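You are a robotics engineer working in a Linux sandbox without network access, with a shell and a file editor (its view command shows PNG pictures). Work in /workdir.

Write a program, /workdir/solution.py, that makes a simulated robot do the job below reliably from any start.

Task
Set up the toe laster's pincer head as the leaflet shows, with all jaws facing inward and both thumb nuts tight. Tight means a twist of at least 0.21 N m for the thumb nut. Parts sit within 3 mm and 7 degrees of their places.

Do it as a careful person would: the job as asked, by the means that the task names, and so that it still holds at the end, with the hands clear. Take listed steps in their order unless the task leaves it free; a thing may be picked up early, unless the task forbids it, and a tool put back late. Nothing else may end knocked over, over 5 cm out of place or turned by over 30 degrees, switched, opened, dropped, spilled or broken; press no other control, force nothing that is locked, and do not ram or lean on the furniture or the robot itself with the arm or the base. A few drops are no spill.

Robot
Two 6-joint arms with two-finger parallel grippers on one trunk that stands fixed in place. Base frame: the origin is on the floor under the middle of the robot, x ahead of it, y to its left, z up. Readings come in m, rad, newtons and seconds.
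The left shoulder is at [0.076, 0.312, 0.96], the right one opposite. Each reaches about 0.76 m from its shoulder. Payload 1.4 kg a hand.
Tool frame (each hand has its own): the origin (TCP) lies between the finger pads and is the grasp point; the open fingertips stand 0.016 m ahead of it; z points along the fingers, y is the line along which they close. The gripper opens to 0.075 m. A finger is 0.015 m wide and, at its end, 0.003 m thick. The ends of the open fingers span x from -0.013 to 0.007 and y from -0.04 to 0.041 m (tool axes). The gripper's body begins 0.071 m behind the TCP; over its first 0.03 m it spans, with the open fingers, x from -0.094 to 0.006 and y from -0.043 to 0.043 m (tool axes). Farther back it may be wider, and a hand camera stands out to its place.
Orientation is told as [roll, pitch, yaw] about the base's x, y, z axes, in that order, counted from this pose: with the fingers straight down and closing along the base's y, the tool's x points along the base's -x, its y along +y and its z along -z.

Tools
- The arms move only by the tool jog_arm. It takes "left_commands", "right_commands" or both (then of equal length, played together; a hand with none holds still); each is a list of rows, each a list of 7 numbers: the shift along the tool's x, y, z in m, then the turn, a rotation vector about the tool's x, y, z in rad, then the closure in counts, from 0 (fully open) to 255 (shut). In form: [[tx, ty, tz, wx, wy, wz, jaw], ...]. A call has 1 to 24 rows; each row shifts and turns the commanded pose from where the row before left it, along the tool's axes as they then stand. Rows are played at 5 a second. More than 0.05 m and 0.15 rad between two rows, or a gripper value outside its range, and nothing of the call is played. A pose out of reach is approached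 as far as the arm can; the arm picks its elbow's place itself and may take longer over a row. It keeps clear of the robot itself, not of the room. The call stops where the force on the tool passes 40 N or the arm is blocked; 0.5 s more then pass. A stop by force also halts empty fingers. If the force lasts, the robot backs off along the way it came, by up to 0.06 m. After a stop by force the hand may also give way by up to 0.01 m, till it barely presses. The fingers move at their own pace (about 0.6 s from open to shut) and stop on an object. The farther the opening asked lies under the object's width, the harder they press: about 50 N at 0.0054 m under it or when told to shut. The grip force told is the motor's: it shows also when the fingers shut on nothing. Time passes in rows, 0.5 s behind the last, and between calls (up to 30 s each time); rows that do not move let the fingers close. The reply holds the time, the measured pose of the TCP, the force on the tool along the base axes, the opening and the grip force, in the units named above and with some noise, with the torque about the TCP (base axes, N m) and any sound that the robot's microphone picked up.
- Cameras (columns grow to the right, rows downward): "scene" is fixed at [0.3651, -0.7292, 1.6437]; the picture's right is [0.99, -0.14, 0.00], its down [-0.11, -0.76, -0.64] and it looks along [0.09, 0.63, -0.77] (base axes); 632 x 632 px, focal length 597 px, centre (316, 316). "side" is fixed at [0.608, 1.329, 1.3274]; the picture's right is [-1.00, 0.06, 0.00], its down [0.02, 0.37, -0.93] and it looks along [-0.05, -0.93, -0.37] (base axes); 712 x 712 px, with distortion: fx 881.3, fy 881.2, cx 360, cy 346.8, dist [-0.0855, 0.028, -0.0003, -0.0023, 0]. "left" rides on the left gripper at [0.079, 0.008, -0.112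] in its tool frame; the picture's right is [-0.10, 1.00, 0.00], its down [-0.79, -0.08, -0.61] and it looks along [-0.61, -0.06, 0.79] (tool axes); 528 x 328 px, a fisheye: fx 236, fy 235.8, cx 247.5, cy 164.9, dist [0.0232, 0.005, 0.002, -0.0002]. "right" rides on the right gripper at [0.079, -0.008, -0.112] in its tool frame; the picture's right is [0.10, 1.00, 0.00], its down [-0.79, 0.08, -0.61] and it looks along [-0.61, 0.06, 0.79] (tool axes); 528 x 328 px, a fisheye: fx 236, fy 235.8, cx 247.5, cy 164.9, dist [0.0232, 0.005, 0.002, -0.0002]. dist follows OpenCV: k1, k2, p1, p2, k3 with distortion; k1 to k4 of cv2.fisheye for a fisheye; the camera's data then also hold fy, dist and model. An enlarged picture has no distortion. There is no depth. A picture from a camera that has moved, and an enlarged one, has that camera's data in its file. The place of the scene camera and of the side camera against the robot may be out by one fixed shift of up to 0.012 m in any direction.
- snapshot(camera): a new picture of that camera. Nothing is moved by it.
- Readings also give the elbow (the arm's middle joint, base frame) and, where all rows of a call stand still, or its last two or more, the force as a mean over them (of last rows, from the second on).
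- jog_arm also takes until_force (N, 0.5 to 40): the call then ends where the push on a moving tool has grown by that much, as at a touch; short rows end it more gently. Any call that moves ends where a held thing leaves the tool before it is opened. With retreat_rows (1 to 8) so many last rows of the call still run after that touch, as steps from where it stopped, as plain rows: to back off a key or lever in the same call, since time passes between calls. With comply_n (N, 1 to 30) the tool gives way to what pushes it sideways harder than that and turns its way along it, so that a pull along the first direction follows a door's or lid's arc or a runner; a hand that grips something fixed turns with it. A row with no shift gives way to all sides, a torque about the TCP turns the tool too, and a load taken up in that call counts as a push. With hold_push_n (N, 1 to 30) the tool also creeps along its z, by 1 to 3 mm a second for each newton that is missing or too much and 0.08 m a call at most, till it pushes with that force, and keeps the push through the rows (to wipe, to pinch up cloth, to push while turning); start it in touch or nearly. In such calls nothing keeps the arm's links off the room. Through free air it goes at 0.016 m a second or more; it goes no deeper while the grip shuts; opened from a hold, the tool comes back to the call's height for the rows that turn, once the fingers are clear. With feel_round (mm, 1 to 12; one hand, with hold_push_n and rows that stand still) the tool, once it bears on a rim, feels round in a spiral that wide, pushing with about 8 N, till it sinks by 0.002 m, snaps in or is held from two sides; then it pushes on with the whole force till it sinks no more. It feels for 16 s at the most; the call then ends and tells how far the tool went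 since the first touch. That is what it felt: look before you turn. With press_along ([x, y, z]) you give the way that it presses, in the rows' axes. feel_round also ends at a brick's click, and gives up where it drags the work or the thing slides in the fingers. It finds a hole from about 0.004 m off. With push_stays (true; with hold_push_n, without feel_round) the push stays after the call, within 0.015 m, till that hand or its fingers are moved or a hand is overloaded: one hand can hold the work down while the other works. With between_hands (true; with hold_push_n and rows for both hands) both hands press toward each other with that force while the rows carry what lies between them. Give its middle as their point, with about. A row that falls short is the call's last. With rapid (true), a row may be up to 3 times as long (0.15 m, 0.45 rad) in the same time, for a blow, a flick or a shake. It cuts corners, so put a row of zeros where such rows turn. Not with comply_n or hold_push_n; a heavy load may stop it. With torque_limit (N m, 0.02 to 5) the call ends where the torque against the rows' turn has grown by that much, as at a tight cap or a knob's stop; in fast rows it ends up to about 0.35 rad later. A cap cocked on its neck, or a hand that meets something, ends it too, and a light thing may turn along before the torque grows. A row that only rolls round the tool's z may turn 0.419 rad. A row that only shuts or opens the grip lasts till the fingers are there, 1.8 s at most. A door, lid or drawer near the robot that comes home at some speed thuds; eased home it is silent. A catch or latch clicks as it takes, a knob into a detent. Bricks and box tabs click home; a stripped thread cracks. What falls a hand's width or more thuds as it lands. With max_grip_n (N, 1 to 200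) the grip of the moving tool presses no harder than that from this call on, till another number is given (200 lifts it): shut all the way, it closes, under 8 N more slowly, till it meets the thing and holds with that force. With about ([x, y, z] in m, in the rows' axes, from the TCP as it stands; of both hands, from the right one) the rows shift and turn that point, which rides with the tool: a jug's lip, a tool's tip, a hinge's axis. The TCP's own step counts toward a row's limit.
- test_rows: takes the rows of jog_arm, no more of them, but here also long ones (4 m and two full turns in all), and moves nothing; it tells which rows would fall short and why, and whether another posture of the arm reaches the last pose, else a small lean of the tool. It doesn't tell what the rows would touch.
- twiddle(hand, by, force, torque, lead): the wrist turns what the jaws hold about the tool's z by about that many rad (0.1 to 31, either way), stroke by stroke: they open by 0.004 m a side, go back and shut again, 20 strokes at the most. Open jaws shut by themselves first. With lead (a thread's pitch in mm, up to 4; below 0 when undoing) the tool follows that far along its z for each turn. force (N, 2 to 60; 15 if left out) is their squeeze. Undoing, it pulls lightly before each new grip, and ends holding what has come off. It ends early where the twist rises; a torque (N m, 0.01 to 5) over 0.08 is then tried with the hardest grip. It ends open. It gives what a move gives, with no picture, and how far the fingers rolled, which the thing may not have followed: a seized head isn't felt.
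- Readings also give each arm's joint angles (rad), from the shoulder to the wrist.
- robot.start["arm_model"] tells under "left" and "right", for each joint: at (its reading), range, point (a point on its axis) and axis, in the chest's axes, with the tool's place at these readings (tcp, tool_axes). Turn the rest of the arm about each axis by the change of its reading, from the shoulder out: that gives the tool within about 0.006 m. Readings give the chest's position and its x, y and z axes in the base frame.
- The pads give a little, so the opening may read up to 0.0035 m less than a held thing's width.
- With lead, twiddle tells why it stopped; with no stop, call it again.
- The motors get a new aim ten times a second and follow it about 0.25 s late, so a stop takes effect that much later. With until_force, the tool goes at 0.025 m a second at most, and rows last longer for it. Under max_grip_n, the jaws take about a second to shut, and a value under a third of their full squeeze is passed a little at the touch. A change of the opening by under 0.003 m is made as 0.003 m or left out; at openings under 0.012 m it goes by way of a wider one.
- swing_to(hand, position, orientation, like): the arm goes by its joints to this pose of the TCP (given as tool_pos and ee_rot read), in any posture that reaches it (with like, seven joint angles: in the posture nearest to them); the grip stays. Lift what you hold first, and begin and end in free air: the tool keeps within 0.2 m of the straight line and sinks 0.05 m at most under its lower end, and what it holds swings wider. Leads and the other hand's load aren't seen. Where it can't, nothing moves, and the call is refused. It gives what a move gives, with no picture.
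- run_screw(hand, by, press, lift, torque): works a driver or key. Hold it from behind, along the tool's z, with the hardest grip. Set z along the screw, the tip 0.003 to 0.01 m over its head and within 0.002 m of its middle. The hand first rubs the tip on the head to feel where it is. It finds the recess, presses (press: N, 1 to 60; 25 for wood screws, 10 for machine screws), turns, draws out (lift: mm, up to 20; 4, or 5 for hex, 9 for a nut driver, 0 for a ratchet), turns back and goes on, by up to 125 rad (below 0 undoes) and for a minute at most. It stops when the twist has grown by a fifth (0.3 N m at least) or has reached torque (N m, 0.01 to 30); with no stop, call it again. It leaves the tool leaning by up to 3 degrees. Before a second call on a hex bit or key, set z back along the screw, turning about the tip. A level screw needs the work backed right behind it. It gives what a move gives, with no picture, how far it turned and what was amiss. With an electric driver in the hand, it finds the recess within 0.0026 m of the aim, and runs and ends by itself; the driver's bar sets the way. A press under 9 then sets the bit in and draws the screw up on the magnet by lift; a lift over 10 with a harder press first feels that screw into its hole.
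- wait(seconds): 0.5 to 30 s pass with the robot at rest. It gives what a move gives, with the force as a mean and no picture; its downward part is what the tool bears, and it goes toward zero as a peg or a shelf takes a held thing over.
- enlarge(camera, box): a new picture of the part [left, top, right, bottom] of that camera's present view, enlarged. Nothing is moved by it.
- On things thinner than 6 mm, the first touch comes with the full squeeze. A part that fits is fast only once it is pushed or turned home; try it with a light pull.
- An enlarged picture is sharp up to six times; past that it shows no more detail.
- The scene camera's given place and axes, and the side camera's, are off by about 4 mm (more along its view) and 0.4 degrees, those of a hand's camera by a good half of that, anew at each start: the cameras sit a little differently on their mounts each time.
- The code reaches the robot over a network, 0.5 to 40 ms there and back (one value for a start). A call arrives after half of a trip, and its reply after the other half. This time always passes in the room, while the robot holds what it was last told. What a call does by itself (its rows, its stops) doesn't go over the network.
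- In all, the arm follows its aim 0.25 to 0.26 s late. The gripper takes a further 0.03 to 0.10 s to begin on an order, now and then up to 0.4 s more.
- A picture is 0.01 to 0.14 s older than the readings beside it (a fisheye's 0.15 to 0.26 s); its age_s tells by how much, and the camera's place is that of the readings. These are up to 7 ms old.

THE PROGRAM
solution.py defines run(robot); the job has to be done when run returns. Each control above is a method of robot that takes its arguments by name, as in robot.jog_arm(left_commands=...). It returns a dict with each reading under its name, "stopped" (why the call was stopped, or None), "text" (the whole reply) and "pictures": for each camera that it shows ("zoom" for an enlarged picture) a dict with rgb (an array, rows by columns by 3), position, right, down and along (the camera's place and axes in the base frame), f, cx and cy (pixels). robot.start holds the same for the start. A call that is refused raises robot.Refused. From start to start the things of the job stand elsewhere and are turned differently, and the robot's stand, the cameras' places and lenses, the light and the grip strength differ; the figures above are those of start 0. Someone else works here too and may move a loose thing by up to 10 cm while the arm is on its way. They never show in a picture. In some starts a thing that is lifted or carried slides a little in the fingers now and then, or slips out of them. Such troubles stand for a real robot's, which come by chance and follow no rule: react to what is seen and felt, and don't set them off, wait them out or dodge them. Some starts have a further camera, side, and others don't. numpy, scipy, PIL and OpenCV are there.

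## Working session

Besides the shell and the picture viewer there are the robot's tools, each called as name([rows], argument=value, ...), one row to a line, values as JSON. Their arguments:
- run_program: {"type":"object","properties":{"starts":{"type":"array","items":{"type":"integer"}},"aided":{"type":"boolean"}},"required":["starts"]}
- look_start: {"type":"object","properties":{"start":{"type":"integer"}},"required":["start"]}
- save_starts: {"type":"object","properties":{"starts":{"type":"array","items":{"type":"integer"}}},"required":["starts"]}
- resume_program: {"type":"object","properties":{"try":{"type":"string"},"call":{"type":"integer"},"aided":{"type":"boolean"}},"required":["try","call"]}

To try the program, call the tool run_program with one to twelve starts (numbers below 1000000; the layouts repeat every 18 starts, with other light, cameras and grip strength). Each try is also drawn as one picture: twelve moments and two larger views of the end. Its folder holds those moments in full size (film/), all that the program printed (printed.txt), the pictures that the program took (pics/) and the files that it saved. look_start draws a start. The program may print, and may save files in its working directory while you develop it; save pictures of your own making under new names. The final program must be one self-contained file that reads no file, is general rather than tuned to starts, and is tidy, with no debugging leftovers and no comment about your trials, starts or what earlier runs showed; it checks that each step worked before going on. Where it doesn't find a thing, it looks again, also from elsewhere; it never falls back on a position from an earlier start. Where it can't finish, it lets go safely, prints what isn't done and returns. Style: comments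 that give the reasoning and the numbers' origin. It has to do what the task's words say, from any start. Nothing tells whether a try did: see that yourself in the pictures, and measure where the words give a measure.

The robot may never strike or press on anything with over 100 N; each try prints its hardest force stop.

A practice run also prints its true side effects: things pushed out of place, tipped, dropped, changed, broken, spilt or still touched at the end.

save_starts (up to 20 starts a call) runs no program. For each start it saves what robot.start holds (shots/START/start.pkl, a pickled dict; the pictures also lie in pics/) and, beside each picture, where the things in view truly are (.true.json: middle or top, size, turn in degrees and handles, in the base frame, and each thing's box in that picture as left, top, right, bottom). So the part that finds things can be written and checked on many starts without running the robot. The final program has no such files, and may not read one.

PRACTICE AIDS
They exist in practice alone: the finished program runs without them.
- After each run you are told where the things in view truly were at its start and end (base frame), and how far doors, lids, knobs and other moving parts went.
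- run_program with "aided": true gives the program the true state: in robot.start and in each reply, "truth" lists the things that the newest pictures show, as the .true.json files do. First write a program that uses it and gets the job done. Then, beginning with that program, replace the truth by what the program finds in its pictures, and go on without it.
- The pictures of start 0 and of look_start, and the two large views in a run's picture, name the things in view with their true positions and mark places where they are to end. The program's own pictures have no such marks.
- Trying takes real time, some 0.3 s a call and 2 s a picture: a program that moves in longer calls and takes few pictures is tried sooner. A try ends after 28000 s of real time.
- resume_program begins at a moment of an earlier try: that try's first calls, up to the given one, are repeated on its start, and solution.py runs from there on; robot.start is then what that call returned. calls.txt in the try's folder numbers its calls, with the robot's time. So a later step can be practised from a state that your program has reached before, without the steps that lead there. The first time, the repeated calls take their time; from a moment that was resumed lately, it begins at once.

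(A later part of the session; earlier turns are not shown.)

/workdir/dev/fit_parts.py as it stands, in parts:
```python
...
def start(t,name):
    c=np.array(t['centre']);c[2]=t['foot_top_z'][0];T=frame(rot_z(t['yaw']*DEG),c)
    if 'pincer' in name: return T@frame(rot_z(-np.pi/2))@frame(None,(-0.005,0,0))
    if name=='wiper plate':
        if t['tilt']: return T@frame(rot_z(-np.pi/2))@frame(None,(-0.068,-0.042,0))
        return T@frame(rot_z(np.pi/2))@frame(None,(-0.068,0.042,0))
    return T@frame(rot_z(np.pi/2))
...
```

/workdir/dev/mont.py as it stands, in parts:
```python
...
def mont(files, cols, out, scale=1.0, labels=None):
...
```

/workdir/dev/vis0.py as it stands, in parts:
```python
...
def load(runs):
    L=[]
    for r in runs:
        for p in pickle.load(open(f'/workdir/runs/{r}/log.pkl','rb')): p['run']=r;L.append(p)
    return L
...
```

View /workdir/start0/pics/000_scene.png

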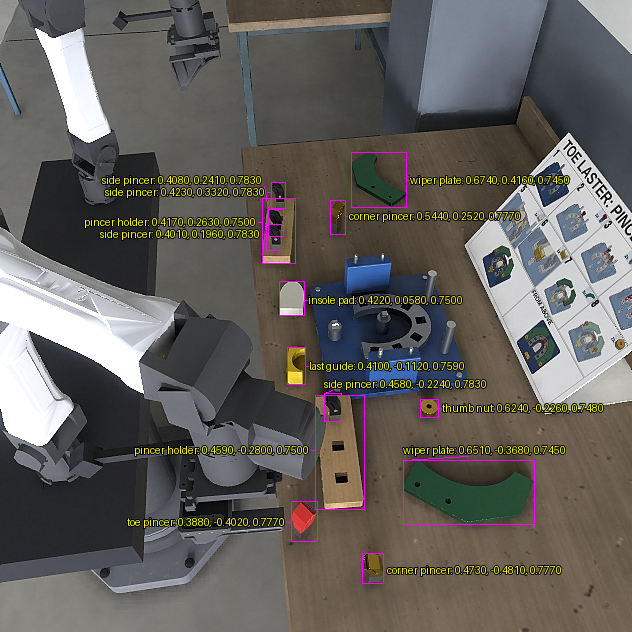

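```bash
cd /workdir && cat dev/fit_head.py dev/cal1.py dev/fit_parts.py dev/cal2.py dev/truth.py dev/mont.py; cat solution.py
```

```text
from vis0 import *
HP=dict(pw=240,pd=260,pt=10,pc=10,bx=110,by=120,zt=27,oc=-14,oa=100,ob=76,ic=-14,ia=65,ib=42,cut=-54,sw=16.8,
 s0x=68.5,s1x=51,s1y=38,s1t=42,s2x=11.5,s2y=56.5,s2t=76,s3x=-33,s3y=57.5,s3t=99,
 ppx=-4,ppd=26,ppz=50,ppw=12,ppt=60,gpx=-96,gpd=26,gpz=41,gpt=51,ch=1.5,
 rx=99.5,ry=62,rd=16,rz=86,kx0=-56,kx1=30,ky0=100,ky1=124,kz=86,sx=-38,sy=112,sz=105,nx=14,nz=99,sd=8,px=0.0)
def head(p):
    P=[Prism(box_ring(p['pw'],p['pd'],at=(p['px'],0),corner=p['pc']),0,p['pt'],'blue',hide='b')]
    to=np.arccos((p['cut']-p['oc'])/p['oa']);ti=np.arccos((p['cut']-p['ic'])/p['ia'])
    ring=np.vstack([arc(p['oa'],p['ob'],-to,to,41,(p['oc'],0)),arc(p['ia'],p['ib'],ti,-ti,41,(p['ic'],0))])
    holes=[box_ring(p['sw'],p['sw'],(p['s0x'],0))]+[box_ring(p['sw'],p['sw'],(p[f's{i}x'],s*p[f's{i}y']),s*p[f's{i}t']*DEG) for i in (1,2,3) for s in(1,-1)]
    P.append(Prism(ring,p['pt'],p['zt'],'steel',holes,hide='bs'))
    w,c=p['ppw'],p['ch']
    for t in('pp','gp'):
        at=(p[t+'x'],0)
        P+=[Prism(circle(p[t+'d'],at),p['pt'],p[t+'z'],'steel',hide='b'),Prism(box_ring(w,w,at),p[t+'z'],p[t+'t']-c,'steel'),Prism(box_ring(w,w,at),p[t+'t']-c,p[t+'t'],'steel',taper=box_ring(w-2*c,w-2*c,at),hide='bs')]
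    for s in(1,-1):
        P.append(Prism(circle(p['rd'],(p['rx'],s*p['ry'])),p['pt'],p['rz'],'steel',hide='b'))
        P.append(Prism(box_ring(p['kx1']-p['kx0'],p['ky1']-p['ky0'],((p['kx0']+p['kx1'])/2,s*(p['ky0']+p['ky1'])/2)),p['pt'],p['kz'],'blue',fillet=3,hide='b'))
        for x,z in((p['sx'],p['sz']),(p['nx'],p['nz'])):
            at=(x,s*p['sy']);P+=[Prism(circle(p['sd'],at),p['kz'],z-1.5,'steel',hide='bt'),Prism(circle(p['sd'],at),z-1.5,z,'steel',taper=circle(p['sd']-3,at),hide='bs')]
        for sx in(1,-1): P.append(Prism(circle(9.4,(sx*p['bx'],s*p['by']),12),p['pt'],p['pt']+3,'steel',hide='bs'))
    return Solid(P,2.0)
if __name__=='__main__':
    S=head(HP)
    import lib0
    a=View(lib0.loadcam('/workdir/runs/002_start0/pics/004_zoom'));b=View(lib0.loadcam('/workdir/runs/002_start0/pics/006_zoom'))
    H=frame(None,(0.5945,-0.0475,0.74));ims=[]
    for v in(a,b):
        M,sc=fit(v,S,inv(v.pose)@H);print(sc,gap(v.pose@M,H));ims.append(draw(v,S,M,z=1.2))
    mont(ims,2,'/workdir/view/a.png')
from fit_head import *
import lib0,glob
HP2=dict(HP,pw=250,pd=270,pt=12,pc=15,zt=29.8,oc=-12,oa=98,ob=78,ic=-12,ia=63,ib=43,cut=-52,sw=16.6,sl=18.6,s0x=68,s1x=50.1,s1y=37.8,s1t=47.2,s2x=11.4,s2y=57.3,s2t=77.2,s3x=-31.3,s3y=58.1,s3t=100.5,ppx=-4,ppd=25,ppz=50,ppw=12,ppt=62.5,gpx=-95,gpd=25,gpz=40,gpt=52.7,ch=1.7,rx=98.8,ry=62,rd=16,rz=88,kx0=-56,kx1=30,ky0=99,ky1=125,kz=88,sx=-38,sy=112,sz=107,nx=14,nz=101,sd=8.2)
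src=open('/workdir/dev/fit_head.py').read().split("if __name__")[0].replace("box_ring(p['sw'],p['sw'],","box_ring(p['sl'],p['sw'],").replace("0,p['pt'],'blue',hide='b')","0,p['pt'],'blue',fillet=1,hide='b')")
exec(src)
S=head(HP2)
if __name__=='__main__':
  for run,c in [(a.split(':')[0],eval(a.split(':')[1])) for a in sys.argv[1:]]:
    fs=sorted(glob.glob(f'/workdir/runs/{run}/pics/*_zoom.json'));pics=[lib0.loadcam(f[:-5]) for f in fs]
    v=View(pics[0]);best=(0,)
    for yaw in range(-21,22,3):
        M=search(v,S,inv(v.pose)@frame(rot_z(yaw*DEG),(*c,0.74)),90,(0,));M,sc=fit(v,S,M,(6,4,3),(0.001,0.003))
        if sc>best[0]: best=(sc,M,yaw)
    Hw=v.pose@best[1];Hw=frame(rot_z(heading(Hw)),Hw[:3,3]+(Hw[:3,3]-v.pose[:3,3])*(0.74-Hw[2,3])/(Hw[2,3]-v.pose[2,3]));print(run,best[0],Hw[:3,3],heading(Hw)/DEG)
    out=[]
    for i,p in enumerate(pics[1:],1):
        if p['rgb'].shape[0]!=528: continue
        v=View(p);best=(0,)
        for sc0 in (1,0.93,1.07):
            M=search(v,S,inv(v.pose)@Hw,int(v.f*0.2),(-6,-3,0,3,6),(sc0,));M,sc=fit(v,S,M,(14,10,8,6,4,3),(0.02,0.1))
            if sc>best[0]: best=(sc,M)
            if sc>0.55: break
        out.append((i,best[0],best[1],v.pose))
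    print(np.round([o[1] for o in out],2))
    pickle.dump((Hw,out),open(f'cal_{run}.pkl','wb'))
from vis0 import *
SIDEWAYS=frame(np.array([EX,EZ,-EY]).T)
PP=dict(sw=16,sd=17,nw=16,nd=17,ch=2,z1=30,z2=47,w=20,a0=8.5,a1=3.6,a1z=66,a2=-1,a2z=47,b1=14,b1z=69.5,b2=17,b2z=66.5,c0=-8.8,c1=-3,c1z=64.5,c2=12,c2z=73.5,c3=13.3,c3z=71.5,c4=5.5,c4z=67,c5=-1,tx=19,tz=70)
PP=dict(sw=16,sd=17,nw=15.6,nd=16.6,ch=2,z1=30,z2=47,w=20,
  f0=8.5,f1=17.3,f1z=66.8,f2=15.5,f2z=69.5,f3=7.5,f3z=65.5,f4=1,
  r0=-1,r1=5.5,r1z=66,r2=13.5,r2z=70.5,r3=11.5,r3z=72.5,r4=-3,r4z=64.5,r5=-8.8)
def pincer(p):
    c=p['ch'];w=p['w']/2
    return Solid([Prism(box_ring(p['sd']-2*c,p['sw']-2*c),0,c,'steel',taper=box_ring(p['sd'],p['sw']),hide='ts'),
      Prism(box_ring(p['sd'],p['sw']),c,p['z1'],'steel'),Prism(box_ring(p['nd'],p['nw']),p['z1'],p['z2'],'own',hide='bt'),
      Prism([(p['f0'],p['z2']),(p['f1'],p['f1z']),(p['f2'],p['f2z']),(p['f3'],p['f3z']),(p['f4'],p['z2'])],-w,w,'own',pose=SIDEWAYS),
      Prism([(p['r0'],p['z2']),(p['r1'],p['r1z']),(p['r2'],p['r2z']),(p['r3'],p['r3z']),(p['r4'],p['r4z']),(p['r5'],p['z2'])],-w,w,'own',pose=SIDEWAYS)],1.0)
PAD=dict(a=40,b=24,c=-4,x0=-36,w0=23,h=20)
def pad(p): return Solid([Prism(np.vstack([arc(p['a'],p['b'],-np.pi/2,np.pi/2,17,(p['c'],0)),[(p['x0'],p['w0']),(p['x0'],-p['w0'])]]),0,p['h'],'own')])
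GU=dict(l=28,w=54,r=3,h=38,h0=20,c=19,R=25,e=14)
def guide(p):
    ring=box_ring(p['l'],p['w'],corner=p['r']);a=np.arccos((p['c']-p['e'])/p['R'])
    top=np.vstack([[(p['e'],p['w']/2-1.5),(p['l']/2-p['r'],p['w']/2)],ring[6:18],[(p['l']/2-p['r'],-p['w']/2),(p['e'],-p['w']/2+1.5)],arc(p['R'],p['R'],np.pi+a,np.pi-a,17,(p['c'],0))])
    return Solid([Prism(ring,0,p['h0'],'own',hide='t'),Prism(top,p['h0'],p['h'],'own',hide='b'),Prism(box_ring(0.1,44,(p['l']/2-0.05,0)),p['h0']-1,p['h0'],'own',hide='bs')])
NUT=dict(d=29.6,h=16,h0=5,d0=18,hole=8.6)
def nut(p): return Solid([Prism(circle(p['d'],n=28),p['h0'],p['h'],'own',[circle(p['hole'])]),Prism(circle(p['d0']),0,p['h0'],'own',hide='t')])
PL=dict(x0=-18,x1=154,y0=16,y1=-100,k0=88,k1=-37,c=26,cy=-112,a=100,b=80,hd=9,hd2=9,hx=52,h=10)
def plate(p,s=1):
    t0=np.arccos((p['x0']-p['c'])/p['a']);t1=np.arcsin((p['y1']-p['cy'])/p['b'])
    ring=np.vstack([[(p['x0'],p['y0']),(p['k0'],p['y0']),(p['x1'],p['k1']),(p['x1'],p['y1'])],arc(p['a'],p['b'],t1,t0,25,(p['c'],p['cy']))])*[1,s]
    return Solid([Prism(ring,0,p['h'],'own',[circle(p['hd']),circle(p['hd2'],(p['hx'],0))])],2.5)
def start(t,name):
    c=np.array(t['centre']);c[2]=t['foot_top_z'][0];T=frame(rot_z(t['yaw']*DEG),c)
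    if 'pincer' in name: return T@frame(rot_z(-np.pi/2))@frame(None,(-0.005,0,0))
    if name=='wiper plate':
        if t['tilt']: return T@frame(rot_z(-np.pi/2))@frame(None,(-0.068,-0.042,0))
        return T@frame(rot_z(np.pi/2))@frame(None,(-0.068,0.042,0))
    return T@frame(rot_z(np.pi/2))
def do(name,make,par,fixed,L,mk2=None):
    V=[];Ms=[];S=make(par);I=[]
    for i,p in enumerate(L):
        if p['tag'][0]!=name: continue
        t=p['tag'][2];v=View(p);hand=p['tag'][1] in('left','right');T=start(t,name)
        if name=='wiper plate' and t['tilt']: T=T@frame(np.diag([1.,-1,-1]),(0,0,0.01))
        M=search(v,S,inv(v.pose)@T,int(v.f*0.12) if hand else 150,(-6,-3,0,3,6) if hand else(0,),(0.93,1,1.07) if hand else(1,),4)
        M,sc=fit(v,S,M,(10,6,4,3),(0.004,0.03) if hand else(0.001,0.003))
        if sc>0.36: V.append(v);Ms.append(M);I.append((i,round(sc,2)))
    print(name,I)
    par,Ms=bundle(make,par,[k for k in par if k not in fixed],V,Ms,(10,8,6,5,4,3,3))
    S=make(par);st=max(1,len(V)//4)
    return [cv2.resize(draw(V[j],S,Ms[j],z=1.2),(390,390),interpolation=cv2.INTER_AREA) for j in range(0,len(V),st)][:4],par
if __name__=='__main__':
    L=load(['006_start5','006_start15']);ims=[]
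    if sys.argv[1]=='p':
        for n,w in(('corner pincer',20),('toe pincer',26),('side pincer',16)):
            a,p=do(n,pincer,dict(PP,w=w),['w'],L);ims+=a
    else:
        for n,mk,p,fx in(('insole pad',pad,PAD,['x0','h']),('last guide',guide,GU,['w','h']),('thumb nut',nut,NUT,['d']),('wiper plate',plate,PL,['hx'])):
            a,p=do(n,mk,p,fx,L);ims+=a
    mont(ims,4,'../view/'+sys.argv[1]+'.png')
from vis0 import *
import lib0
from scipy.optimize import least_squares
def chain(h,q):
    s=-1 if h=='left' else 1
    F=[];T=frame(lib0.Rz(s*q[0]),(0.06,-s*0.3,0.96));F.append((T,s*EZ))
    T=T@frame(lib0.Ry(q[1]),(0.02,0,0));F.append((T,EY))
    T=T@frame(lib0.Ry(q[2]-np.pi/2),(0,0,0.264));F.append((T,EY))
    T=T@frame(lib0.Ry(q[3]-np.pi/2),(0.245,0,0.06));F.append((T,EY))
    T=T@frame(lib0.Rx(-s*(q[4]-np.pi/2)),(0,0,-0.074));F.append((T,-s*EX))
    T=T@frame(lib0.Rz(-s*q[5]));F.append((T,-s*EZ))
    return F,T@frame(lib0.R0,(-0.044,0,-0.1663))
def grav(h,q):
    F,T=chain(h,q)
    ms=[(1,apply(F[1][0],[0,0,0.15]),1.0),(2,apply(F[2][0],[0.12,0,0.05]),0.8),(3,apply(F[3][0],[0.04,0,-0.06]),0.45),(4,apply(F[4][0],[0,0,-0.03]),0.35),(5,apply(F[5][0],[0,0,-0.075]),0.6)]
    return np.array([sum(np.cross(p-F[j][0][:3,3],-9.81*m*EZ)@(F[j][0][:3,:3]@F[j][1]) for k,p,m in ms if k>=j) for j in range(6)])
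import json
def data(run):
    Hw,out=pickle.load(open(f'cal_{run}.pkl','rb'))
    s=pickle.load(open(f"/workdir/shots/{run.split('start')[1]}/start.pkl",'rb'))
    D={'left':[],'right':[]};mount={}
    for h in D: mount[h]=inv(lib0.pose(s,h))@View(s['pictures'][h]).pose
    h='right';last=0
    for i,sc,M,C in out:
        if i-last>4: h='left'
        last=i
        q=lib0.ik(h,C@inv(mount[h]))
        if sc>0.55 and q is not None: D[h].append((i,q,M,C))
    return Hw,D,mount
if __name__=='__main__':
  for run in ('007_start5','007_start8','007_start3'):
    Hw,D,mount=data(run)
    for h in D:
        G=np.array([grav(h,d[1]) for d in D[h]])
        def res(x,use):
            H=nudged(Hw,[x[0],x[1],0,0,0,x[2]]);r=[]
            for d,g in zip(D[h],G):
                q=d[1]+x[3:9]+use[0]*x[15:21]*g+use[1]*x[21:27]*np.tanh(g/0.03)
                C=lib0.fk(h,q)@frame(rot(x[12:15],1),x[9:12])@mount[h]
                Ct=H@inv(d[2]);e=gap(C,Ct)
                e[:3]=apply(C@d[2],[0,0,0.03])-apply(H,[0,0,0.03])
                r.append(np.r_[e[:3]/MM,e[3:]/DEG*3])
            return np.r_[np.ravel(r),x[3:]*1]
        for use in((0,0),(1,0),(1,1)):
            o=least_squares(res,np.zeros(27),args=(use,),loss='soft_l1',x_scale=0.01);x=o.x;r=o.fun[:-24].reshape(-1,6)
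            print(run,h,len(r),use,'rms mm',r[:,:3].std(0).round(2),'deg',(r[:,3:].std(0)/3).round(2))
        print('   H',(x[:2]*1000).round(1),round(x[2]/DEG,2),'off',(x[3:9]/DEG).round(2),'mount',(x[9:12]*1000).round(1),(x[12:15]/DEG).round(2),'\n   k',(x[15:21]/DEG).round(2),'play',(x[21:27]/DEG).round(2))
        if run=='007_start5' and h=='right':
            for d,g,rr in list(zip(D[h],G,r))[5:26]: print(d[0],(rr/[1,1,1,3,3,3]).round(2),g.round(2))
import json,glob,sys
def truth(i):
    T={}
    out=[]
    for f in sorted(glob.glob(f'/workdir/shots/{i}/pics/*.true.json')):
        for t in json.load(open(f))['things']:
            k=(t['name'],tuple(t['centre']))
            if k not in T: T[k]=t
    return sorted(T.values(),key=lambda t:(t['name'],t['centre'][1]))
if __name__=='__main__':
    for i in map(int,sys.argv[1:]):
        print(i, ' | '.join(f"{t['name'][:4]} {t['centre'][0]*1000:.0f},{t['centre'][1]*1000:.0f},{t['centre'][2]*1000:.0f} y{t['yaw']:.0f}"+(f" T{t['tilt']}" if t['tilt'] else '') for t in truth(i)))
import sys, cv2, numpy as np
def mont(files, cols, out, scale=1.0, labels=None):
    ims=[cv2.imread(f) if isinstance(f,str) else f for f in files]
    ims=[cv2.resize(i,None,fx=scale,fy=scale,interpolation=cv2.INTER_AREA if scale<1 else cv2.INTER_CUBIC) for i in ims]
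    h=max(i.shape[0] for i in ims); w=max(i.shape[1] for i in ims)
    rows=(len(ims)+cols-1)//cols
    M=np.zeros((rows*h,cols*w,3),np.uint8)
    for k,i in enumerate(ims):
        r,c=divmod(k,cols); M[r*h:r*h+i.shape[0],c*w:c*w+i.shape[1]]=i
        if labels: cv2.putText(M,str(labels[k]),(c*w+3,r*h+14),cv2.FONT_HERSHEY_SIMPLEX,0.5,(0,255,255),1)
    cv2.imwrite(out,M)
if __name__=='__main__':
    out=sys.argv[1]; cols=int(sys.argv[2]); sc=float(sys.argv[3])
    mont(sys.argv[4:],cols,out,sc,[f.split('/')[-1] for f in sys.argv[4:]])
import sys, os, time
sys.path.insert(0,'/workdir/dev')
from lib0 import *
def run(robot):
    log=[];rng=np.random.default_rng(1)
    def strip(rr): return {k:v for k,v in rr.items() if k not in('pictures','truth','text')}
    def keep(r,tag,rr=None,cmd=None):
        p=dict(r['pictures']['zoom']) if r else {}; p['tag']=tag; p['read']=None if rr is None else strip(rr); p['cmd']=cmd
        log.append(p)
    park={'left':T_(R0,(0.25,0.50,1.0)),'right':T_(R0,(0.25,-0.50,1.0))}
    for h in park: swing(robot,h,park[h])
    r=robot.snapshot(camera='scene');c=r['pictures']['scene'];im=c['rgb'].astype(int)
    m=((im[...,2]>1.5*im[...,0])&(im[...,2]>1.2*im[...,1])&(im[...,2]>25)).astype(np.uint8)
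    m=cv2.morphologyEx(m,cv2.MORPH_CLOSE,np.ones((9,9)))
    k,l,st,ce=cv2.connectedComponentsWithStats(m)
    j=max([j for j in range(1,k) if abs(onz(c,*ce[j],0.77)[1])<0.3 and 0.2<onz(c,*ce[j],0.77)[0]<0.7],key=lambda j:st[j,4]);H=onz(c,*ce[j],0.77);print('head',H)
    keep(zoom_fixed(robot,'scene',H,0.19),('head','scene',H))
    for h in ('right','left'):
        s=1 if h=='left' else -1
        got=0
        for it in range(5000):
            if got>=36: break
            R=rpy2R([rng.uniform(-.4,.4),rng.uniform(-.7,.6),rng.uniform(-2.2,2.2)])
            p=np.array([rng.uniform(0.22,H[0]+0.08),rng.uniform(-0.1,0.5)*s+H[1],rng.uniform(0.89,0.95)])
            T=T_(R,p);C=T@T_(camR(h),CAMP[h]);pc=C[:3,:3].T@(H-C[:3,3])
            q=ik(h,T)
            if q is None or min((q-LO).min(),(HI-q).min())<0.06 or C[2,3]<0.9 or C[0,3]<0.2: continue
            uv=fisheye(pc[None])[0]
            if not(110<uv[0]<400 and 50<uv[1]<170): continue
            try: swing(robot,h,T)
            except robot.Refused as e: print(h,q,e);continue
            r=robot.wait(seconds=0.5);got+=1
            keep(zoom_hand(robot,h,pose(r,h),H,0.16),('head',h),r,T)
            if got%12==0:
                # small joint steps there and back
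                q=ik(h,T)
                for j,d in [(0,.02),(0,-.04),(1,-.02),(1,.04),(2,-.02),(2,.04),(3,-.04),(3,.08),(4,.04),(4,-.08),(5,.06),(5,-.12)]:
                    q[j]+=d;T2=fk(h,q);D=np.linalg.inv(T)@T2;T=T2
                    row=[*D[:3,3],*Rot.from_matrix(D[:3,:3]).as_rotvec(),0]
                    r=robot.jog_arm(**{h+'_commands':[[float(x) for x in row],[0]*7]})
                    keep(zoom_hand(robot,h,pose(r,h),H,0.16),('head',h,'step'),r,T)
        T=T_(R0,(H[0]-0.03,H[1]+s*0.15,0.92));swing(robot,h,T)
        for jaw in (0,128,200,255):
            r=robot.jog_arm(**{h+'_commands':[[0]*6+[jaw]]*4})
            keep(robot.enlarge(camera=h,box=[100,60,400,328]),('grip',h),r,T)
            keep(robot.enlarge(camera=h,box=[170,70,330,230]),('grip',h),r,T)
        r=robot.jog_arm(**{h+'_commands':[[0]*6+[0]]*4})
        for yaw in (0,0.8,-0.8,1.57*-s):
            T=T_(rpy2R([0,0,yaw]),T[:3,3])
            try: swing(robot,h,T)
            except robot.Refused: continue
            r=robot.wait(seconds=0.5)
            for cam in('scene','side'): keep(zoom_fixed(robot,cam,T[:3,3]+[0,0,0.12],0.19),('body',cam,h),r,T)
        swing(robot,h,park[h])
    pickle.dump(log,open('log.pkl','wb'))
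    print(len(log))
```

```bash
cd /workdir && python3 dev/truth.py 0 1 2 3 4 5 | cut -c1-150; ls view; ls runs/006_start5/pics | head -50
```

```text
0 corn 473,-481,777 y-93 | corn 544,252,777 y136 | inso 422,58,750 y-10 | last 410,-112,759 y-101 | pinc 459,-280,750 y-94 | pinc 417,263,750 y-99 | s
1 corn 446,-180,777 y50 | corn 205,140,777 y-112 | inso 322,493,750 y-126 | last 216,-25,759 y-169 | pinc 226,-254,750 y-82 | pinc 250,275,750 y-90 | 
2 corn 290,-235,777 y66 | corn 602,80,777 y-134 | inso 450,99,750 y-155 | last 475,-290,759 y-4 | pinc 376,-391,750 y-97 | pinc 343,147,750 y-101 | si
3 corn 450,-272,777 y61 | corn 289,331,777 y-159 | inso 383,91,750 y-168 | last 322,-452,759 y-179 | leaf 705,-133,873 y-89 | pinc 221,-381,750 y-76 |
4 corn 213,-148,777 y88 | corn 264,114,777 y-132 | inso 418,12,750 y116 | last 527,-331,759 y103 | pinc 269,-393,750 y-81 | pinc 341,191,750 y-90 | si
5 corn 360,-437,777 y40 | corn 465,298,777 y146 | inso 428,170,750 y79 | last 232,-483,759 y79 | leaf 660,28,873 y-93 | pinc 276,-318,750 y-89 | pinc 
a.png
b.png
p.png
q.png
000_left.json
000_left.png
000_right.json
000_right.png
000_scene.json
000_scene.png
000_side.json
000_side.png
003_scene.json
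003_scene.png
004_zoom.json
004_zoom.png
005_zoom.json
005_zoom.png
006_zoom.json
006_zoom.png
007_zoom.json
007_zoom.png
008_zoom.json
008_zoom.png
009_zoom.json
009_zoom.png
010_zoom.json
010_zoom.png
011_zoom.json
011_zoom.png
012_zoom.json
012_zoom.png
013_zoom.json
013_zoom.png
014_zoom.json
014_zoom.png
015_zoom.json
015_zoom.png
016_zoom.json
016_zoom.png
017_zoom.json
017_zoom.png
018_zoom.json
018_zoom.png
019_zoom.json
019_zoom.png
020_zoom.json
020_zoom.png
021_zoom.json
021_zoom.png
022_zoom.json
022_zoom.png
023_zoom.json
023_zoom.png
```

```bash
cd /workdir && python3 dev/truth.py $(seq 0 17); python3 -c "
import json
print(json.dumps(json.load(open('shots/0/pics/000_scene.true.json')))[:1500])"; ls runs/002_start0/pics | head -30
```

```text
0 corn 473,-481,777 y-93 | corn 544,252,777 y136 | inso 422,58,750 y-10 | last 410,-112,759 y-101 | pinc 459,-280,750 y-94 | pinc 417,263,750 y-99 | side 458,-224,783 y-94 | side 401,196,783 y-99 | side 408,241,783 y-99 | side 423,332,783 y-99 | thum 624,-226,748 y-2 | thum 598,100,748 y-54 | toe  388,-402,777 y126 | wipe 651,-368,745 y51 T180 | wipe 674,416,745 y38
1 corn 446,-180,777 y50 | corn 205,140,777 y-112 | inso 322,493,750 y-126 | last 216,-25,759 y-169 | pinc 226,-254,750 y-82 | pinc 250,275,750 y-90 | side 214,-200,783 y-82 | side 246,206,783 y-90 | side 246,252,783 y-90 | side 246,344,783 y-90 | thum 510,-168,748 y-86 | thum 399,163,748 y20 | toe  394,-170,777 y-94 | wipe 440,-364,745 y92 T180 | wipe 471,366,745 y170
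2 corn 290,-235,777 y66 | corn 602,80,777 y-134 | inso 450,99,750 y-155 | last 475,-290,759 y-4 | pinc 376,-391,750 y-97 | pinc 343,147,750 y-101 | side 379,-336,783 y-97 | side 325,80,783 y-101 | side 334,125,783 y-101 | side 352,215,783 y-101 | thum 331,-118,748 y-131 | thum 669,101,748 y101 | toe  569,-534,777 y112 | wipe 524,-418,745 y89 T180 | wipe 513,276,745 y-86
3 corn 450,-272,777 y61 | corn 289,331,777 y-159 | inso 383,91,750 y-168 | last 322,-452,759 y-179 | leaf 705,-133,873 y-89 | pinc 221,-381,750 y-76 | pinc 235,73,750 y-113 | side 204,-329,783 y-76 | side 204,12,783 y-113 | side 222,54,783 y-113 | side 258,139,783 y-113 | thum 507,-334,748 y67 | thum 554,80,748 y169 | toe  317,-395,777 y139 | wipe 512,-444,745 y98 T180 | wipe 476,255,745 y84
4 corn 213,-148,777 y88 | corn 264,114,777 y-132 | inso 418,12,750 y116 | last 527,-331,759 y103 | pinc 269,-393,750 y-81 | pinc 341,191,750 y-90 | side 256,-339,783 y-81 | side 337,122,783 y-90 | side 337,168,783 y-90 | side 336,260,783 y-90 | thum 191,-480,748 y0 | thum 570,-146,748 y10 | toe  243,-545,777 y136 | wipe 465,-502,745 y79 T180 | wipe 583,152,745 y-135
5 corn 360,-437,777 y40 | corn 465,298,777 y146 | inso 428,170,750 y79 | last 232,-483,759 y79 | leaf 660,28,873 y-93 | pinc 276,-318,750 y-89 | pinc 232,255,750 y-85 | side 270,-263,783 y-89 | side 234,186,783 y-85 | side 230,232,783 y-85 | side 221,323,783 y-85 | thum 201,-330,748 y71 | thum 443,232,748 y-90 | toe  309,-224,777 y-58 | wipe 506,-315,745 y96 T180 | wipe 365,365,745 y173
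6 corn 521,-361,777 y-93 | corn 620,32,777 y-117 | inso 469,11,750 y88 | last 429,-617,759 y-88 | pinc 332,-425,750 y-93 | pinc 364,174,750 y-75 | side 330,-369,783 y-93 | side 377,106,783 y-75 | side 365,150,783 y-75 | side 342,239,783 y-75 | thum 341,-141,748 y-38 | thum 687,-97,748 y-123 | toe  431,-367,777 y-175 | wipe 522,-498,745 y88 T180 | wipe 600,178,745 y-173
7 corn 299,-454,760 y166 T64 | corn 477,107,777 y-45 | inso 584,100,750 y-2 | last 636,-210,759 y67 | pinc 307,-350,750 y-74 | pinc 308,132,750 y-92 | side 288,-298,783 y-74 | side 301,63,783 y-92 | side 303,109,783 y-92 | side 306,201,783 y-92 | thum 628,-116,748 y-86 | thum 283,-75,748 y-60 | toe  604,-353,777 y80 | wipe 542,-443,745 y84 T180 | wipe 383,399,745 y100
8 corn 476,-251,777 y-44 | corn 318,331,777 y136 | inso 505,92,750 y45 | last 462,-569,759 y118 | pinc 300,-419,750 y-87 | pinc 263,157,750 y-80 | side 293,-364,783 y-87 | side 270,88,783 y-80 | side 263,134,783 y-80 | side 247,224,783 y-80 | thum 247,-163,748 y170 | thum 365,90,748 y148 | toe  370,-253,777 y-60 | wipe 519,-377,745 y110 T180 | wipe 458,319,745 y98
9 corn 187,-430,777 y130 | corn 241,298,777 y-45 | inso 428,99,750 y60 | last 642,-273,759 y-61 | pinc 255,-365,750 y-88 | pinc 272,169,750 y-96 | side 248,-310,783 y-88 | side 260,101,783 y-96 | side 265,146,783 y-96 | side 274,238,783 y-96 | thum 492,-319,748 y87 | thum 530,325,748 y25 | toe  326,-299,777 y164 | wipe 488,-454,745 y117 T180 | wipe 424,215,745 y-91
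10 corn 486,-323,777 y-55 | corn 543,193,777 y179 | inso 665,64,750 y-171 | last 375,-112,759 y144 | pinc 386,-407,750 y-66 | pinc 375,210,750 y-99 | side 360,-359,783 y-66 | side 360,143,783 y-99 | side 367,188,783 y-99 | side 381,279,783 y-99 | thum 606,-283,748 y35 | thum 690,-161,748 y-18 | toe  462,-257,777 y64 | wipe 563,-434,745 y86 T180 | wipe 695,287,745 y100
11 corn 323,-497,777 y37 | corn 184,35,777 y43 | inso 400,387,750 y156 | last 449,-217,759 y-118 | pinc 254,-320,750 y-82 | pinc 225,193,750 y-83 | side 243,-266,783 y-82 | side 229,124,783 y-83 | side 223,169,783 y-83 | side 212,261,783 y-83 | thum 568,-201,748 y132 | thum 568,-93,748 y70 | toe  238,-145,777 y-144 | wipe 420,-377,745 y90 T180 | wipe 385,163,745 y107
12 corn 366,-424,777 y97 | corn 299,371,777 y147 | inso 439,105,750 y11 | last 258,-182,759 y-171 | pinc 281,-376,750 y-103 | pinc 318,159,750 y-111 | side 289,-321,783 y-103 | side 289,96,783 y-111 | side 306,139,783 y-111 | side 339,225,783 y-111 | thum 450,-268,748 y115 | thum 538,109,748 y-134 | toe  559,-330,777 y3 | wipe 486,-474,745 y65 T180 | wipe 532,316,745 y-56
13 corn 217,-132,777 y172 | corn 241,312,777 y106 | inso 422,131,750 y-67 | last 539,-208,759 y25 | pinc 290,-331,750 y-76 | pinc 238,139,750 y-110 | side 272,-279,783 y-76 | side 209,76,783 y-110 | side 225,119,783 y-110 | side 258,205,783 y-110 | thum 417,-209,748 y11 | thum 245,-53,748 y-55 | toe  598,-357,749 y158 T82 | wipe 507,-390,745 y119 T180 | wipe 538,289,745 y50
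14 corn 211,-209,777 y108 | corn 359,292,777 y179 | inso 336,32,750 y88 | last 193,-467,759 y-105 | pinc 264,-473,750 y-88 | pinc 220,96,750 y-94 | side 258,-418,783 y-88 | side 211,27,783 y-94 | side 214,73,783 y-94 | side 220,165,783 y-94 | thum 620,-347,748 y104 | thum 192,-109,748 y97 | toe  415,-432,777 y5 | wipe 487,-480,745 y78 T180 | wipe 463,210,745 y177
15 corn 236,-462,777 y-48 | corn 365,317,777 y-100 | inso 489,252,750 y90 | last 477,-225,759 y104 | pinc 250,-275,750 y-90 | pinc 268,331,750 y-87 | side 245,-220,783 y-90 | side 268,262,783 y-87 | side 265,308,783 y-87 | side 260,400,783 y-87 | thum 244,-96,748 y-153 | thum 565,104,748 y-53 | toe  324,-213,777 y167 | wipe 433,-352,745 y86 T180 | wipe 550,391,745 y175
16 corn 287,-84,777 y36 | corn 329,417,777 y-21 | inso 447,404,750 y19 | last 607,-249,759 y-51 | pinc 363,-256,750 y-75 | pinc 387,236,750 y-58 | side 344,-204,783 y-75 | side 419,175,783 y-58 | side 395,214,783 y-58 | side 347,292,783 y-58 | thum 718,-160,748 y107 | thum 508,168,748 y50 | toe  527,-199,777 y164 | wipe 560,-370,745 y86 T180 | wipe 586,428,745 y169
17 corn 290,-318,777 y45 | corn 469,71,777 y141 | inso 328,-131,750 y164 | last 604,-421,759 y18 | pinc 373,-492,750 y-94 | pinc 363,121,750 y-75 | side 373,-437,783 y-94 | side 376,53,783 y-75 | side 365,98,783 y-75 | side 341,186,783 y-75 | thum 584,-364,748 y94 | thum 498,3,748 y48 | toe  573,-624,777 y15 | wipe 520,-527,745 y90 T180 | wipe 625,155,745 y-62
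{"time_s": 0.0, "things": [{"name": "toe pincer", "centre": [0.388, -0.402, 0.777], "size": [0.026, 0.027, 0.074], "yaw": 126.0, "tilt": 0, "foot_top_z": [0.74, 0.814], "box": [291, 501, 317, 541]}, {"name": "corner pincer", "centre": [0.544, 0.252, 0.777], "size": [0.02, 0.027, 0.074], "yaw": 136.0, "tilt": 0, "foot_top_z": [0.74, 0.814], "box": [330, 200, 345, 234]}, {"name": "corner pincer", "centre": [0.473, -0.481, 0.777], "size": [0.02, 0.027, 0.074], "yaw": -93.0, "tilt": 0, "foot_top_z": [0.74, 0.814], "box": [362, 553, 383, 583]}, {"name": "side pincer", "centre": [0.423, 0.332, 0.783], "size": [0.016, 0.027, 0.074], "yaw": -99.0, "tilt": 0, "foot_top_z": [0.746, 0.82], "box": [271, 182, 285, 208]}, {"name": "side pincer", "centre": [0.458, -0.224, 0.783], "size": [0.016, 0.027, 0.074], "yaw": -94.0, "tilt": 0, "foot_top_z": [0.746, 0.82], "box": [324, 393, 341, 421]}, {"name": "side pincer", "centre": [0.408, 0.241, 0.783], "size": [0.016, 0.027, 0.074], "yaw": -99.0, "tilt": 0, "foot_top_z": [0.746, 0.82], "box": [268, 209, 283, 236]}, {"name": "side pincer", "centre": [0.401, 0.196, 0.783], "size": [0.016, 0.027, 0.074], "yaw": -99.0, "tilt": 0, "foot_top_z": [0.746, 0.82], "box": [266, 224, 281, 250]}, {"name": "insole pad", "centre": [0.422, 0.058, 0.75], "size": [0.048, 0.072, 0.02], "yaw": -10.0, "tilt": 0, "foot_top_z": [0.74, 0.76], "box": [279, 281, 304, 315]}, {"name": "last guide", "centre": [0.41, -0.112, 0.759], "size": [0.054, 0.028, 0.038], "yaw": -10
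000_left.json
000_left.png
000_right.json
000_right.png
000_scene.json
000_scene.png
000_side.json
000_side.png
001_zoom.json
001_zoom.png
002_zoom.json
002_zoom.png
003_zoom.json
003_zoom.png
004_zoom.json
004_zoom.png
005_zoom.json
005_zoom.png
006_zoom.json
006_zoom.png
```

```bash
cd /workdir && python3 dev/mont.py view/a.png 3 0.65 $(for i in 1 2 3 4 7 13; do echo shots/$i/pics/000_scene.png; done)
```

```text
(no output)
```

View /workdir/view/a.png

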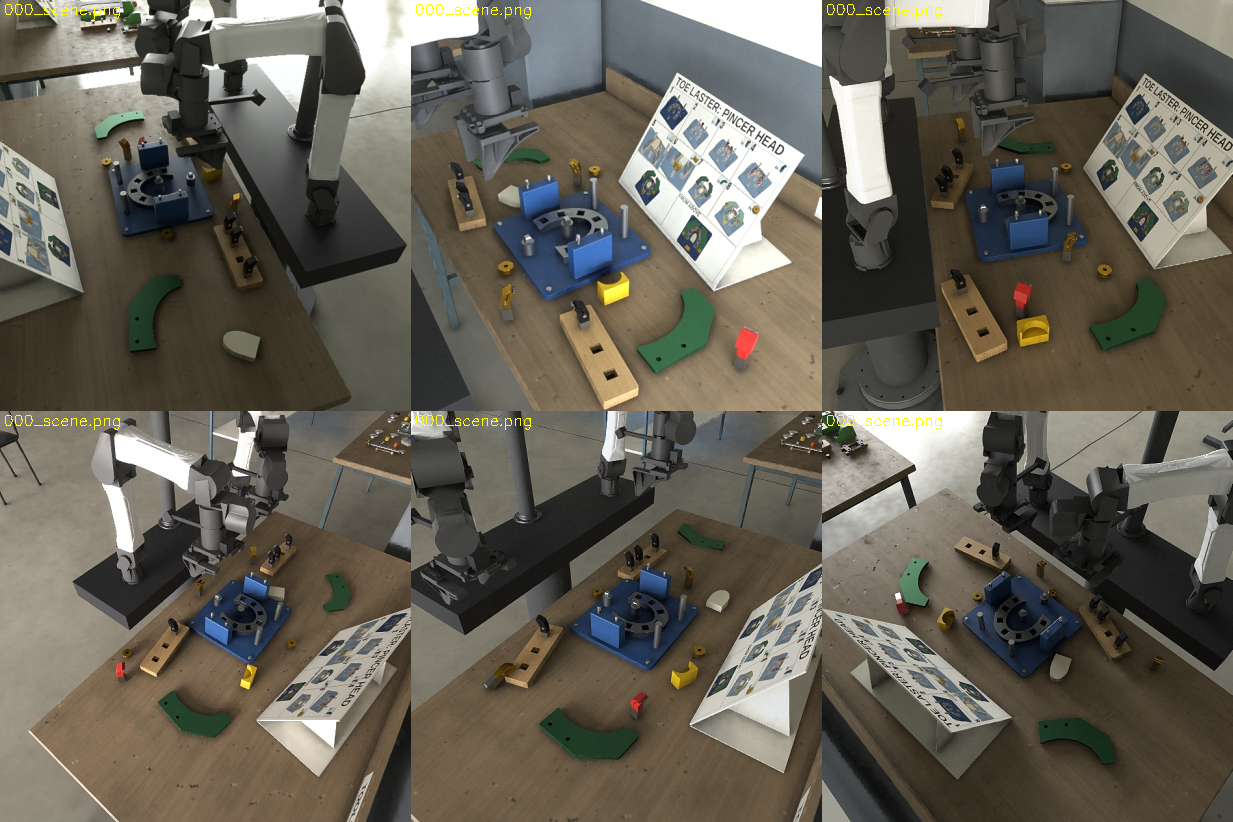

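```bash
cd /workdir && python3 dev/mont.py view/a.png 2 1 runs/002_start0/pics/001_zoom.png runs/002_start0/pics/002_zoom.png runs/002_start0/pics/003_zoom.png runs/002_start0/pics/004_zoom.png
```

```text
(no output)
```

View /workdir/view/a.png

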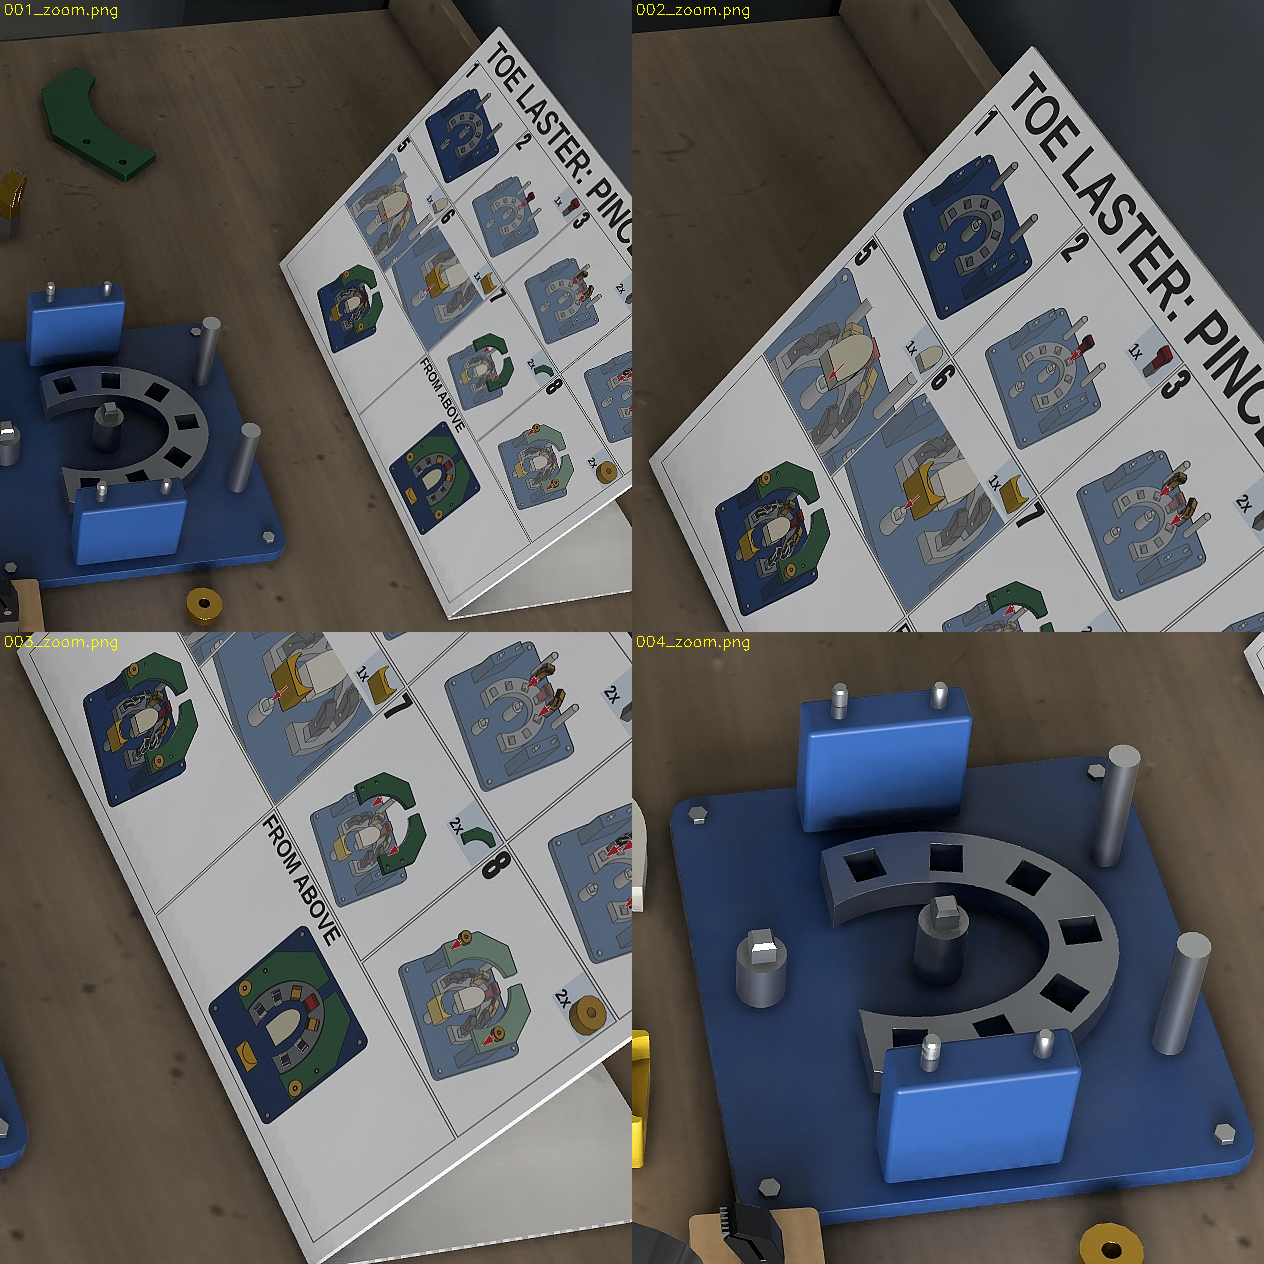

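```bash
cd /workdir/dev && cat > /tmp/a.py <<'E'
import sys; sys.path.insert(0,'/workdir/dev')
from vis0 import *
L=load(['007_start5'])
idx=[i for i,p in enumerate(L) if p['tag'][0] in('grip','body')]
print([(i,L[i]['tag'],round(L[i]['f']),L[i]['read'][L[i]['tag'][-1]+'_gripper_width']) for i in idx])
g=[i for i in idx if L[i]['tag']==('grip','right')]
b=[i for i in idx if L[i]['tag'][0]=='body']
def br(im): return (255*(im[...,::-1]/255.)**0.6).astype(np.uint8)
mont([br(L[i]['rgb']) for i in (g[0],g[2],g[4],g[5])],2,'/workdir/view/a.png')
mont([cv2.resize(br(L[i]['rgb']),(480,480)) for i in b[:8]],4,'/workdir/view/b.png')
E
python3 /tmp/a.py; python3 -c "
import pickle,numpy as np
for i in list(range(36)):
    s=pickle.load(open(f'/workdir/shots/{i}/start.pkl','rb'));c=s['pictures']['scene']
    print(i,np.round(c['position'],2),round(c['f']),c['rgb'].shape[0],'side' in s['pictures'] and np.round(s['pictures']['side']['position'],2),end=' | ')
print([k for k in s])
"
```

```text
[(73, ('grip', 'right'), 299, 0.0752), (74, ('grip', 'right'), 711, 0.0752), (75, ('grip', 'right'), 299, 0.0368), (76, ('grip', 'right'), 711, 0.0368), (77, ('grip', 'right'), 299, 0.016), (78, ('grip', 'right'), 711, 0.016), (79, ('grip', 'right'), 299, 0.0), (80, ('grip', 'right'), 711, 0.0), (81, ('body', 'scene', 'right'), 1840, 0.0752), (82, ('body', 'side', 'right'), 1896, 0.0752), (83, ('body', 'scene', 'right'), 1840, 0.0752), (84, ('body', 'side', 'right'), 1896, 0.0752), (85, ('body', 'scene', 'right'), 1840, 0.0752), (86, ('body', 'side', 'right'), 1896, 0.0752), (87, ('body', 'scene', 'right'), 1840, 0.0752), (88, ('body', 'side', 'right'), 1896, 0.0752), (161, ('grip', 'left'), 299, 0.0752), (162, ('grip', 'left'), 711, 0.0752), (163, ('grip', 'left'), 299, 0.0368), (164, ('grip',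 'left'), 711, 0.0368), (165, ('grip', 'left'), 299, 0.016), (166, ('grip', 'left'), 711, 0.016), (167, ('grip', 'left'), 299, 0.0), (168, ('grip', 'left'), 711, 0.0), (169, ('body', 'scene', 'left'), 2134, 0.0752), (170, ('body', 'side', 'left'), 1418, 0.0752), (171, ('body', 'scene', 'left'), 2134, 0.0752), (172, ('body', 'side', 'left'), 1418, 0.0752), (173, ('body', 'scene', 'left'), 2134, 0.0752), (174, ('body', 'side', 'left'), 1418, 0.0752), (175, ('body', 'scene', 'left'), 2134, 0.0752), (176, ('body', 'side', 'left'), 1418, 0.0752)]
0 [ 0.37 -0.73  1.64] 597 632 [0.61 1.33 1.33] | 1 [0.5  0.82 1.55] 620 632 [-0.05  0.93  1.23] | 2 [ 0.1  -0.86  1.44] 776 632 [0.03 1.42 1.6 ] | 3 [ 0.18 -0.96  1.43] 698 632 [-0.17 -1.75  1.29] | 4 [ 0.7  -0.77  1.57] 495 632 [0.26 0.76 1.28] | 5 [ 0.8  -0.86  1.82] 824 632 [0.14 0.87 1.24] | 6 [0.54 0.75 1.47] 777 632 [ 0.35 -1.06  1.24] | 7 [ 0.84 -0.78  1.45] 606 632 [ 0.03 -0.96  1.16] | 8 [ 0.29 -0.95  1.44] 656 632 [0.13 0.83 1.14] | 9 [-0.05  0.86  1.91] 868 632 [0.17 0.95 1.11] | 10 [ 0.02 -1.44  1.85] 868 632 [0.03 0.71 1.28] | 11 [ 0.14 -0.82  1.45] 632 632 [ 0.25 -1.67  1.43] | 12 [0.64 0.45 1.76] 659 632 [-0.1  -1.29  1.35] | 13 [0.81 0.38 1.7 ] 588 632 [ 0.25 -1.04  1.11] | 14 [ 0.03 -0.87  1.53] 595 632 [ 0.19 -1.4   1.32] | 15 [ 0.81 -0.42  1.69] 563 632 [ 0.07 -0.86  1.3 ] | 16 [0.31 0.79 1.61] 651 632 [-0.19  1.18  1.36] | 17 [ 0.35 -0.75  1.71] 581 632 [0.02 0.75 1.22] | 18 [0.48 1.16 1.71] 832 632 [-0.32  1.53  1.42] | 19 [ 0.74 -0.45  1.69] 572 632 [ 0.02 -1.23  1.19] | 20 [0.62 0.53 1.71] 643 632 [ 0.1  -0.97  1.19] | 21 [ 0.82 -0.37  1.75] 611 632 [ 0.06 -1.    1.3 ] | 22 [0.3  0.63 1.52] 655 632 [0.09 1.12 1.21] | 23 [0.69 0.56 1.58] 539 632 [-0.08  0.79  1.28] | 24 [0.75 0.43 1.74] 568 632 [-0.09 -1.26  1.41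] | 25 [ 0.84 -0.63  1.62] 566 632 [-0.19 -1.64  1.4 ] | 26 [ 0.82 -0.87  1.92] 768 632 [ 0.02 -1.    1.18] | 27 [ 0.82 -0.72  1.55] 589 632 [-0.08 -0.94  1.23] | 28 [ 0.02 -1.11  1.59] 868 632 [ 0.61 -0.97  1.21] | 29 [ 0.74 -0.4   1.71] 607 632 [ 0.13 -0.93  1.23] | 30 [ 0.01 -0.89  1.43] 590 632 [-0.13 -1.69  1.44] | 31 [ 0.23 -0.91  1.46] 772 632 [-0.15 -1.3   1.18] | 32 [ 0.26 -0.88  1.58] 710 632 [ 0.05 -1.4   1.24] | 33 [ 0.36 -0.86  1.41] 651 632 [-0.13 -1.59  1.43] | 34 [0.22 0.89 1.45] 667 632 [-0.18  1.62  1.43] | 35 [0.89 0.23 1.75] 558 632 [-0.11 -0.89  1.29] | ['stopped', 'text', 'time', 'left_tool_pos', 'left_ee_rot', 'left_force', 'left_torque', 'left_gripper_width', 'left_finger_force', 'left_joint angles', 'left_elbow', 'right_tool_pos', 'right_ee_rot', 'right_force', 'right_torque', 'right_gripper_width', 'right_finger_force', 'right_joint angles', 'right_elbow', 'chest position', 'chest axes', 'pictures', 'arm_model']
```

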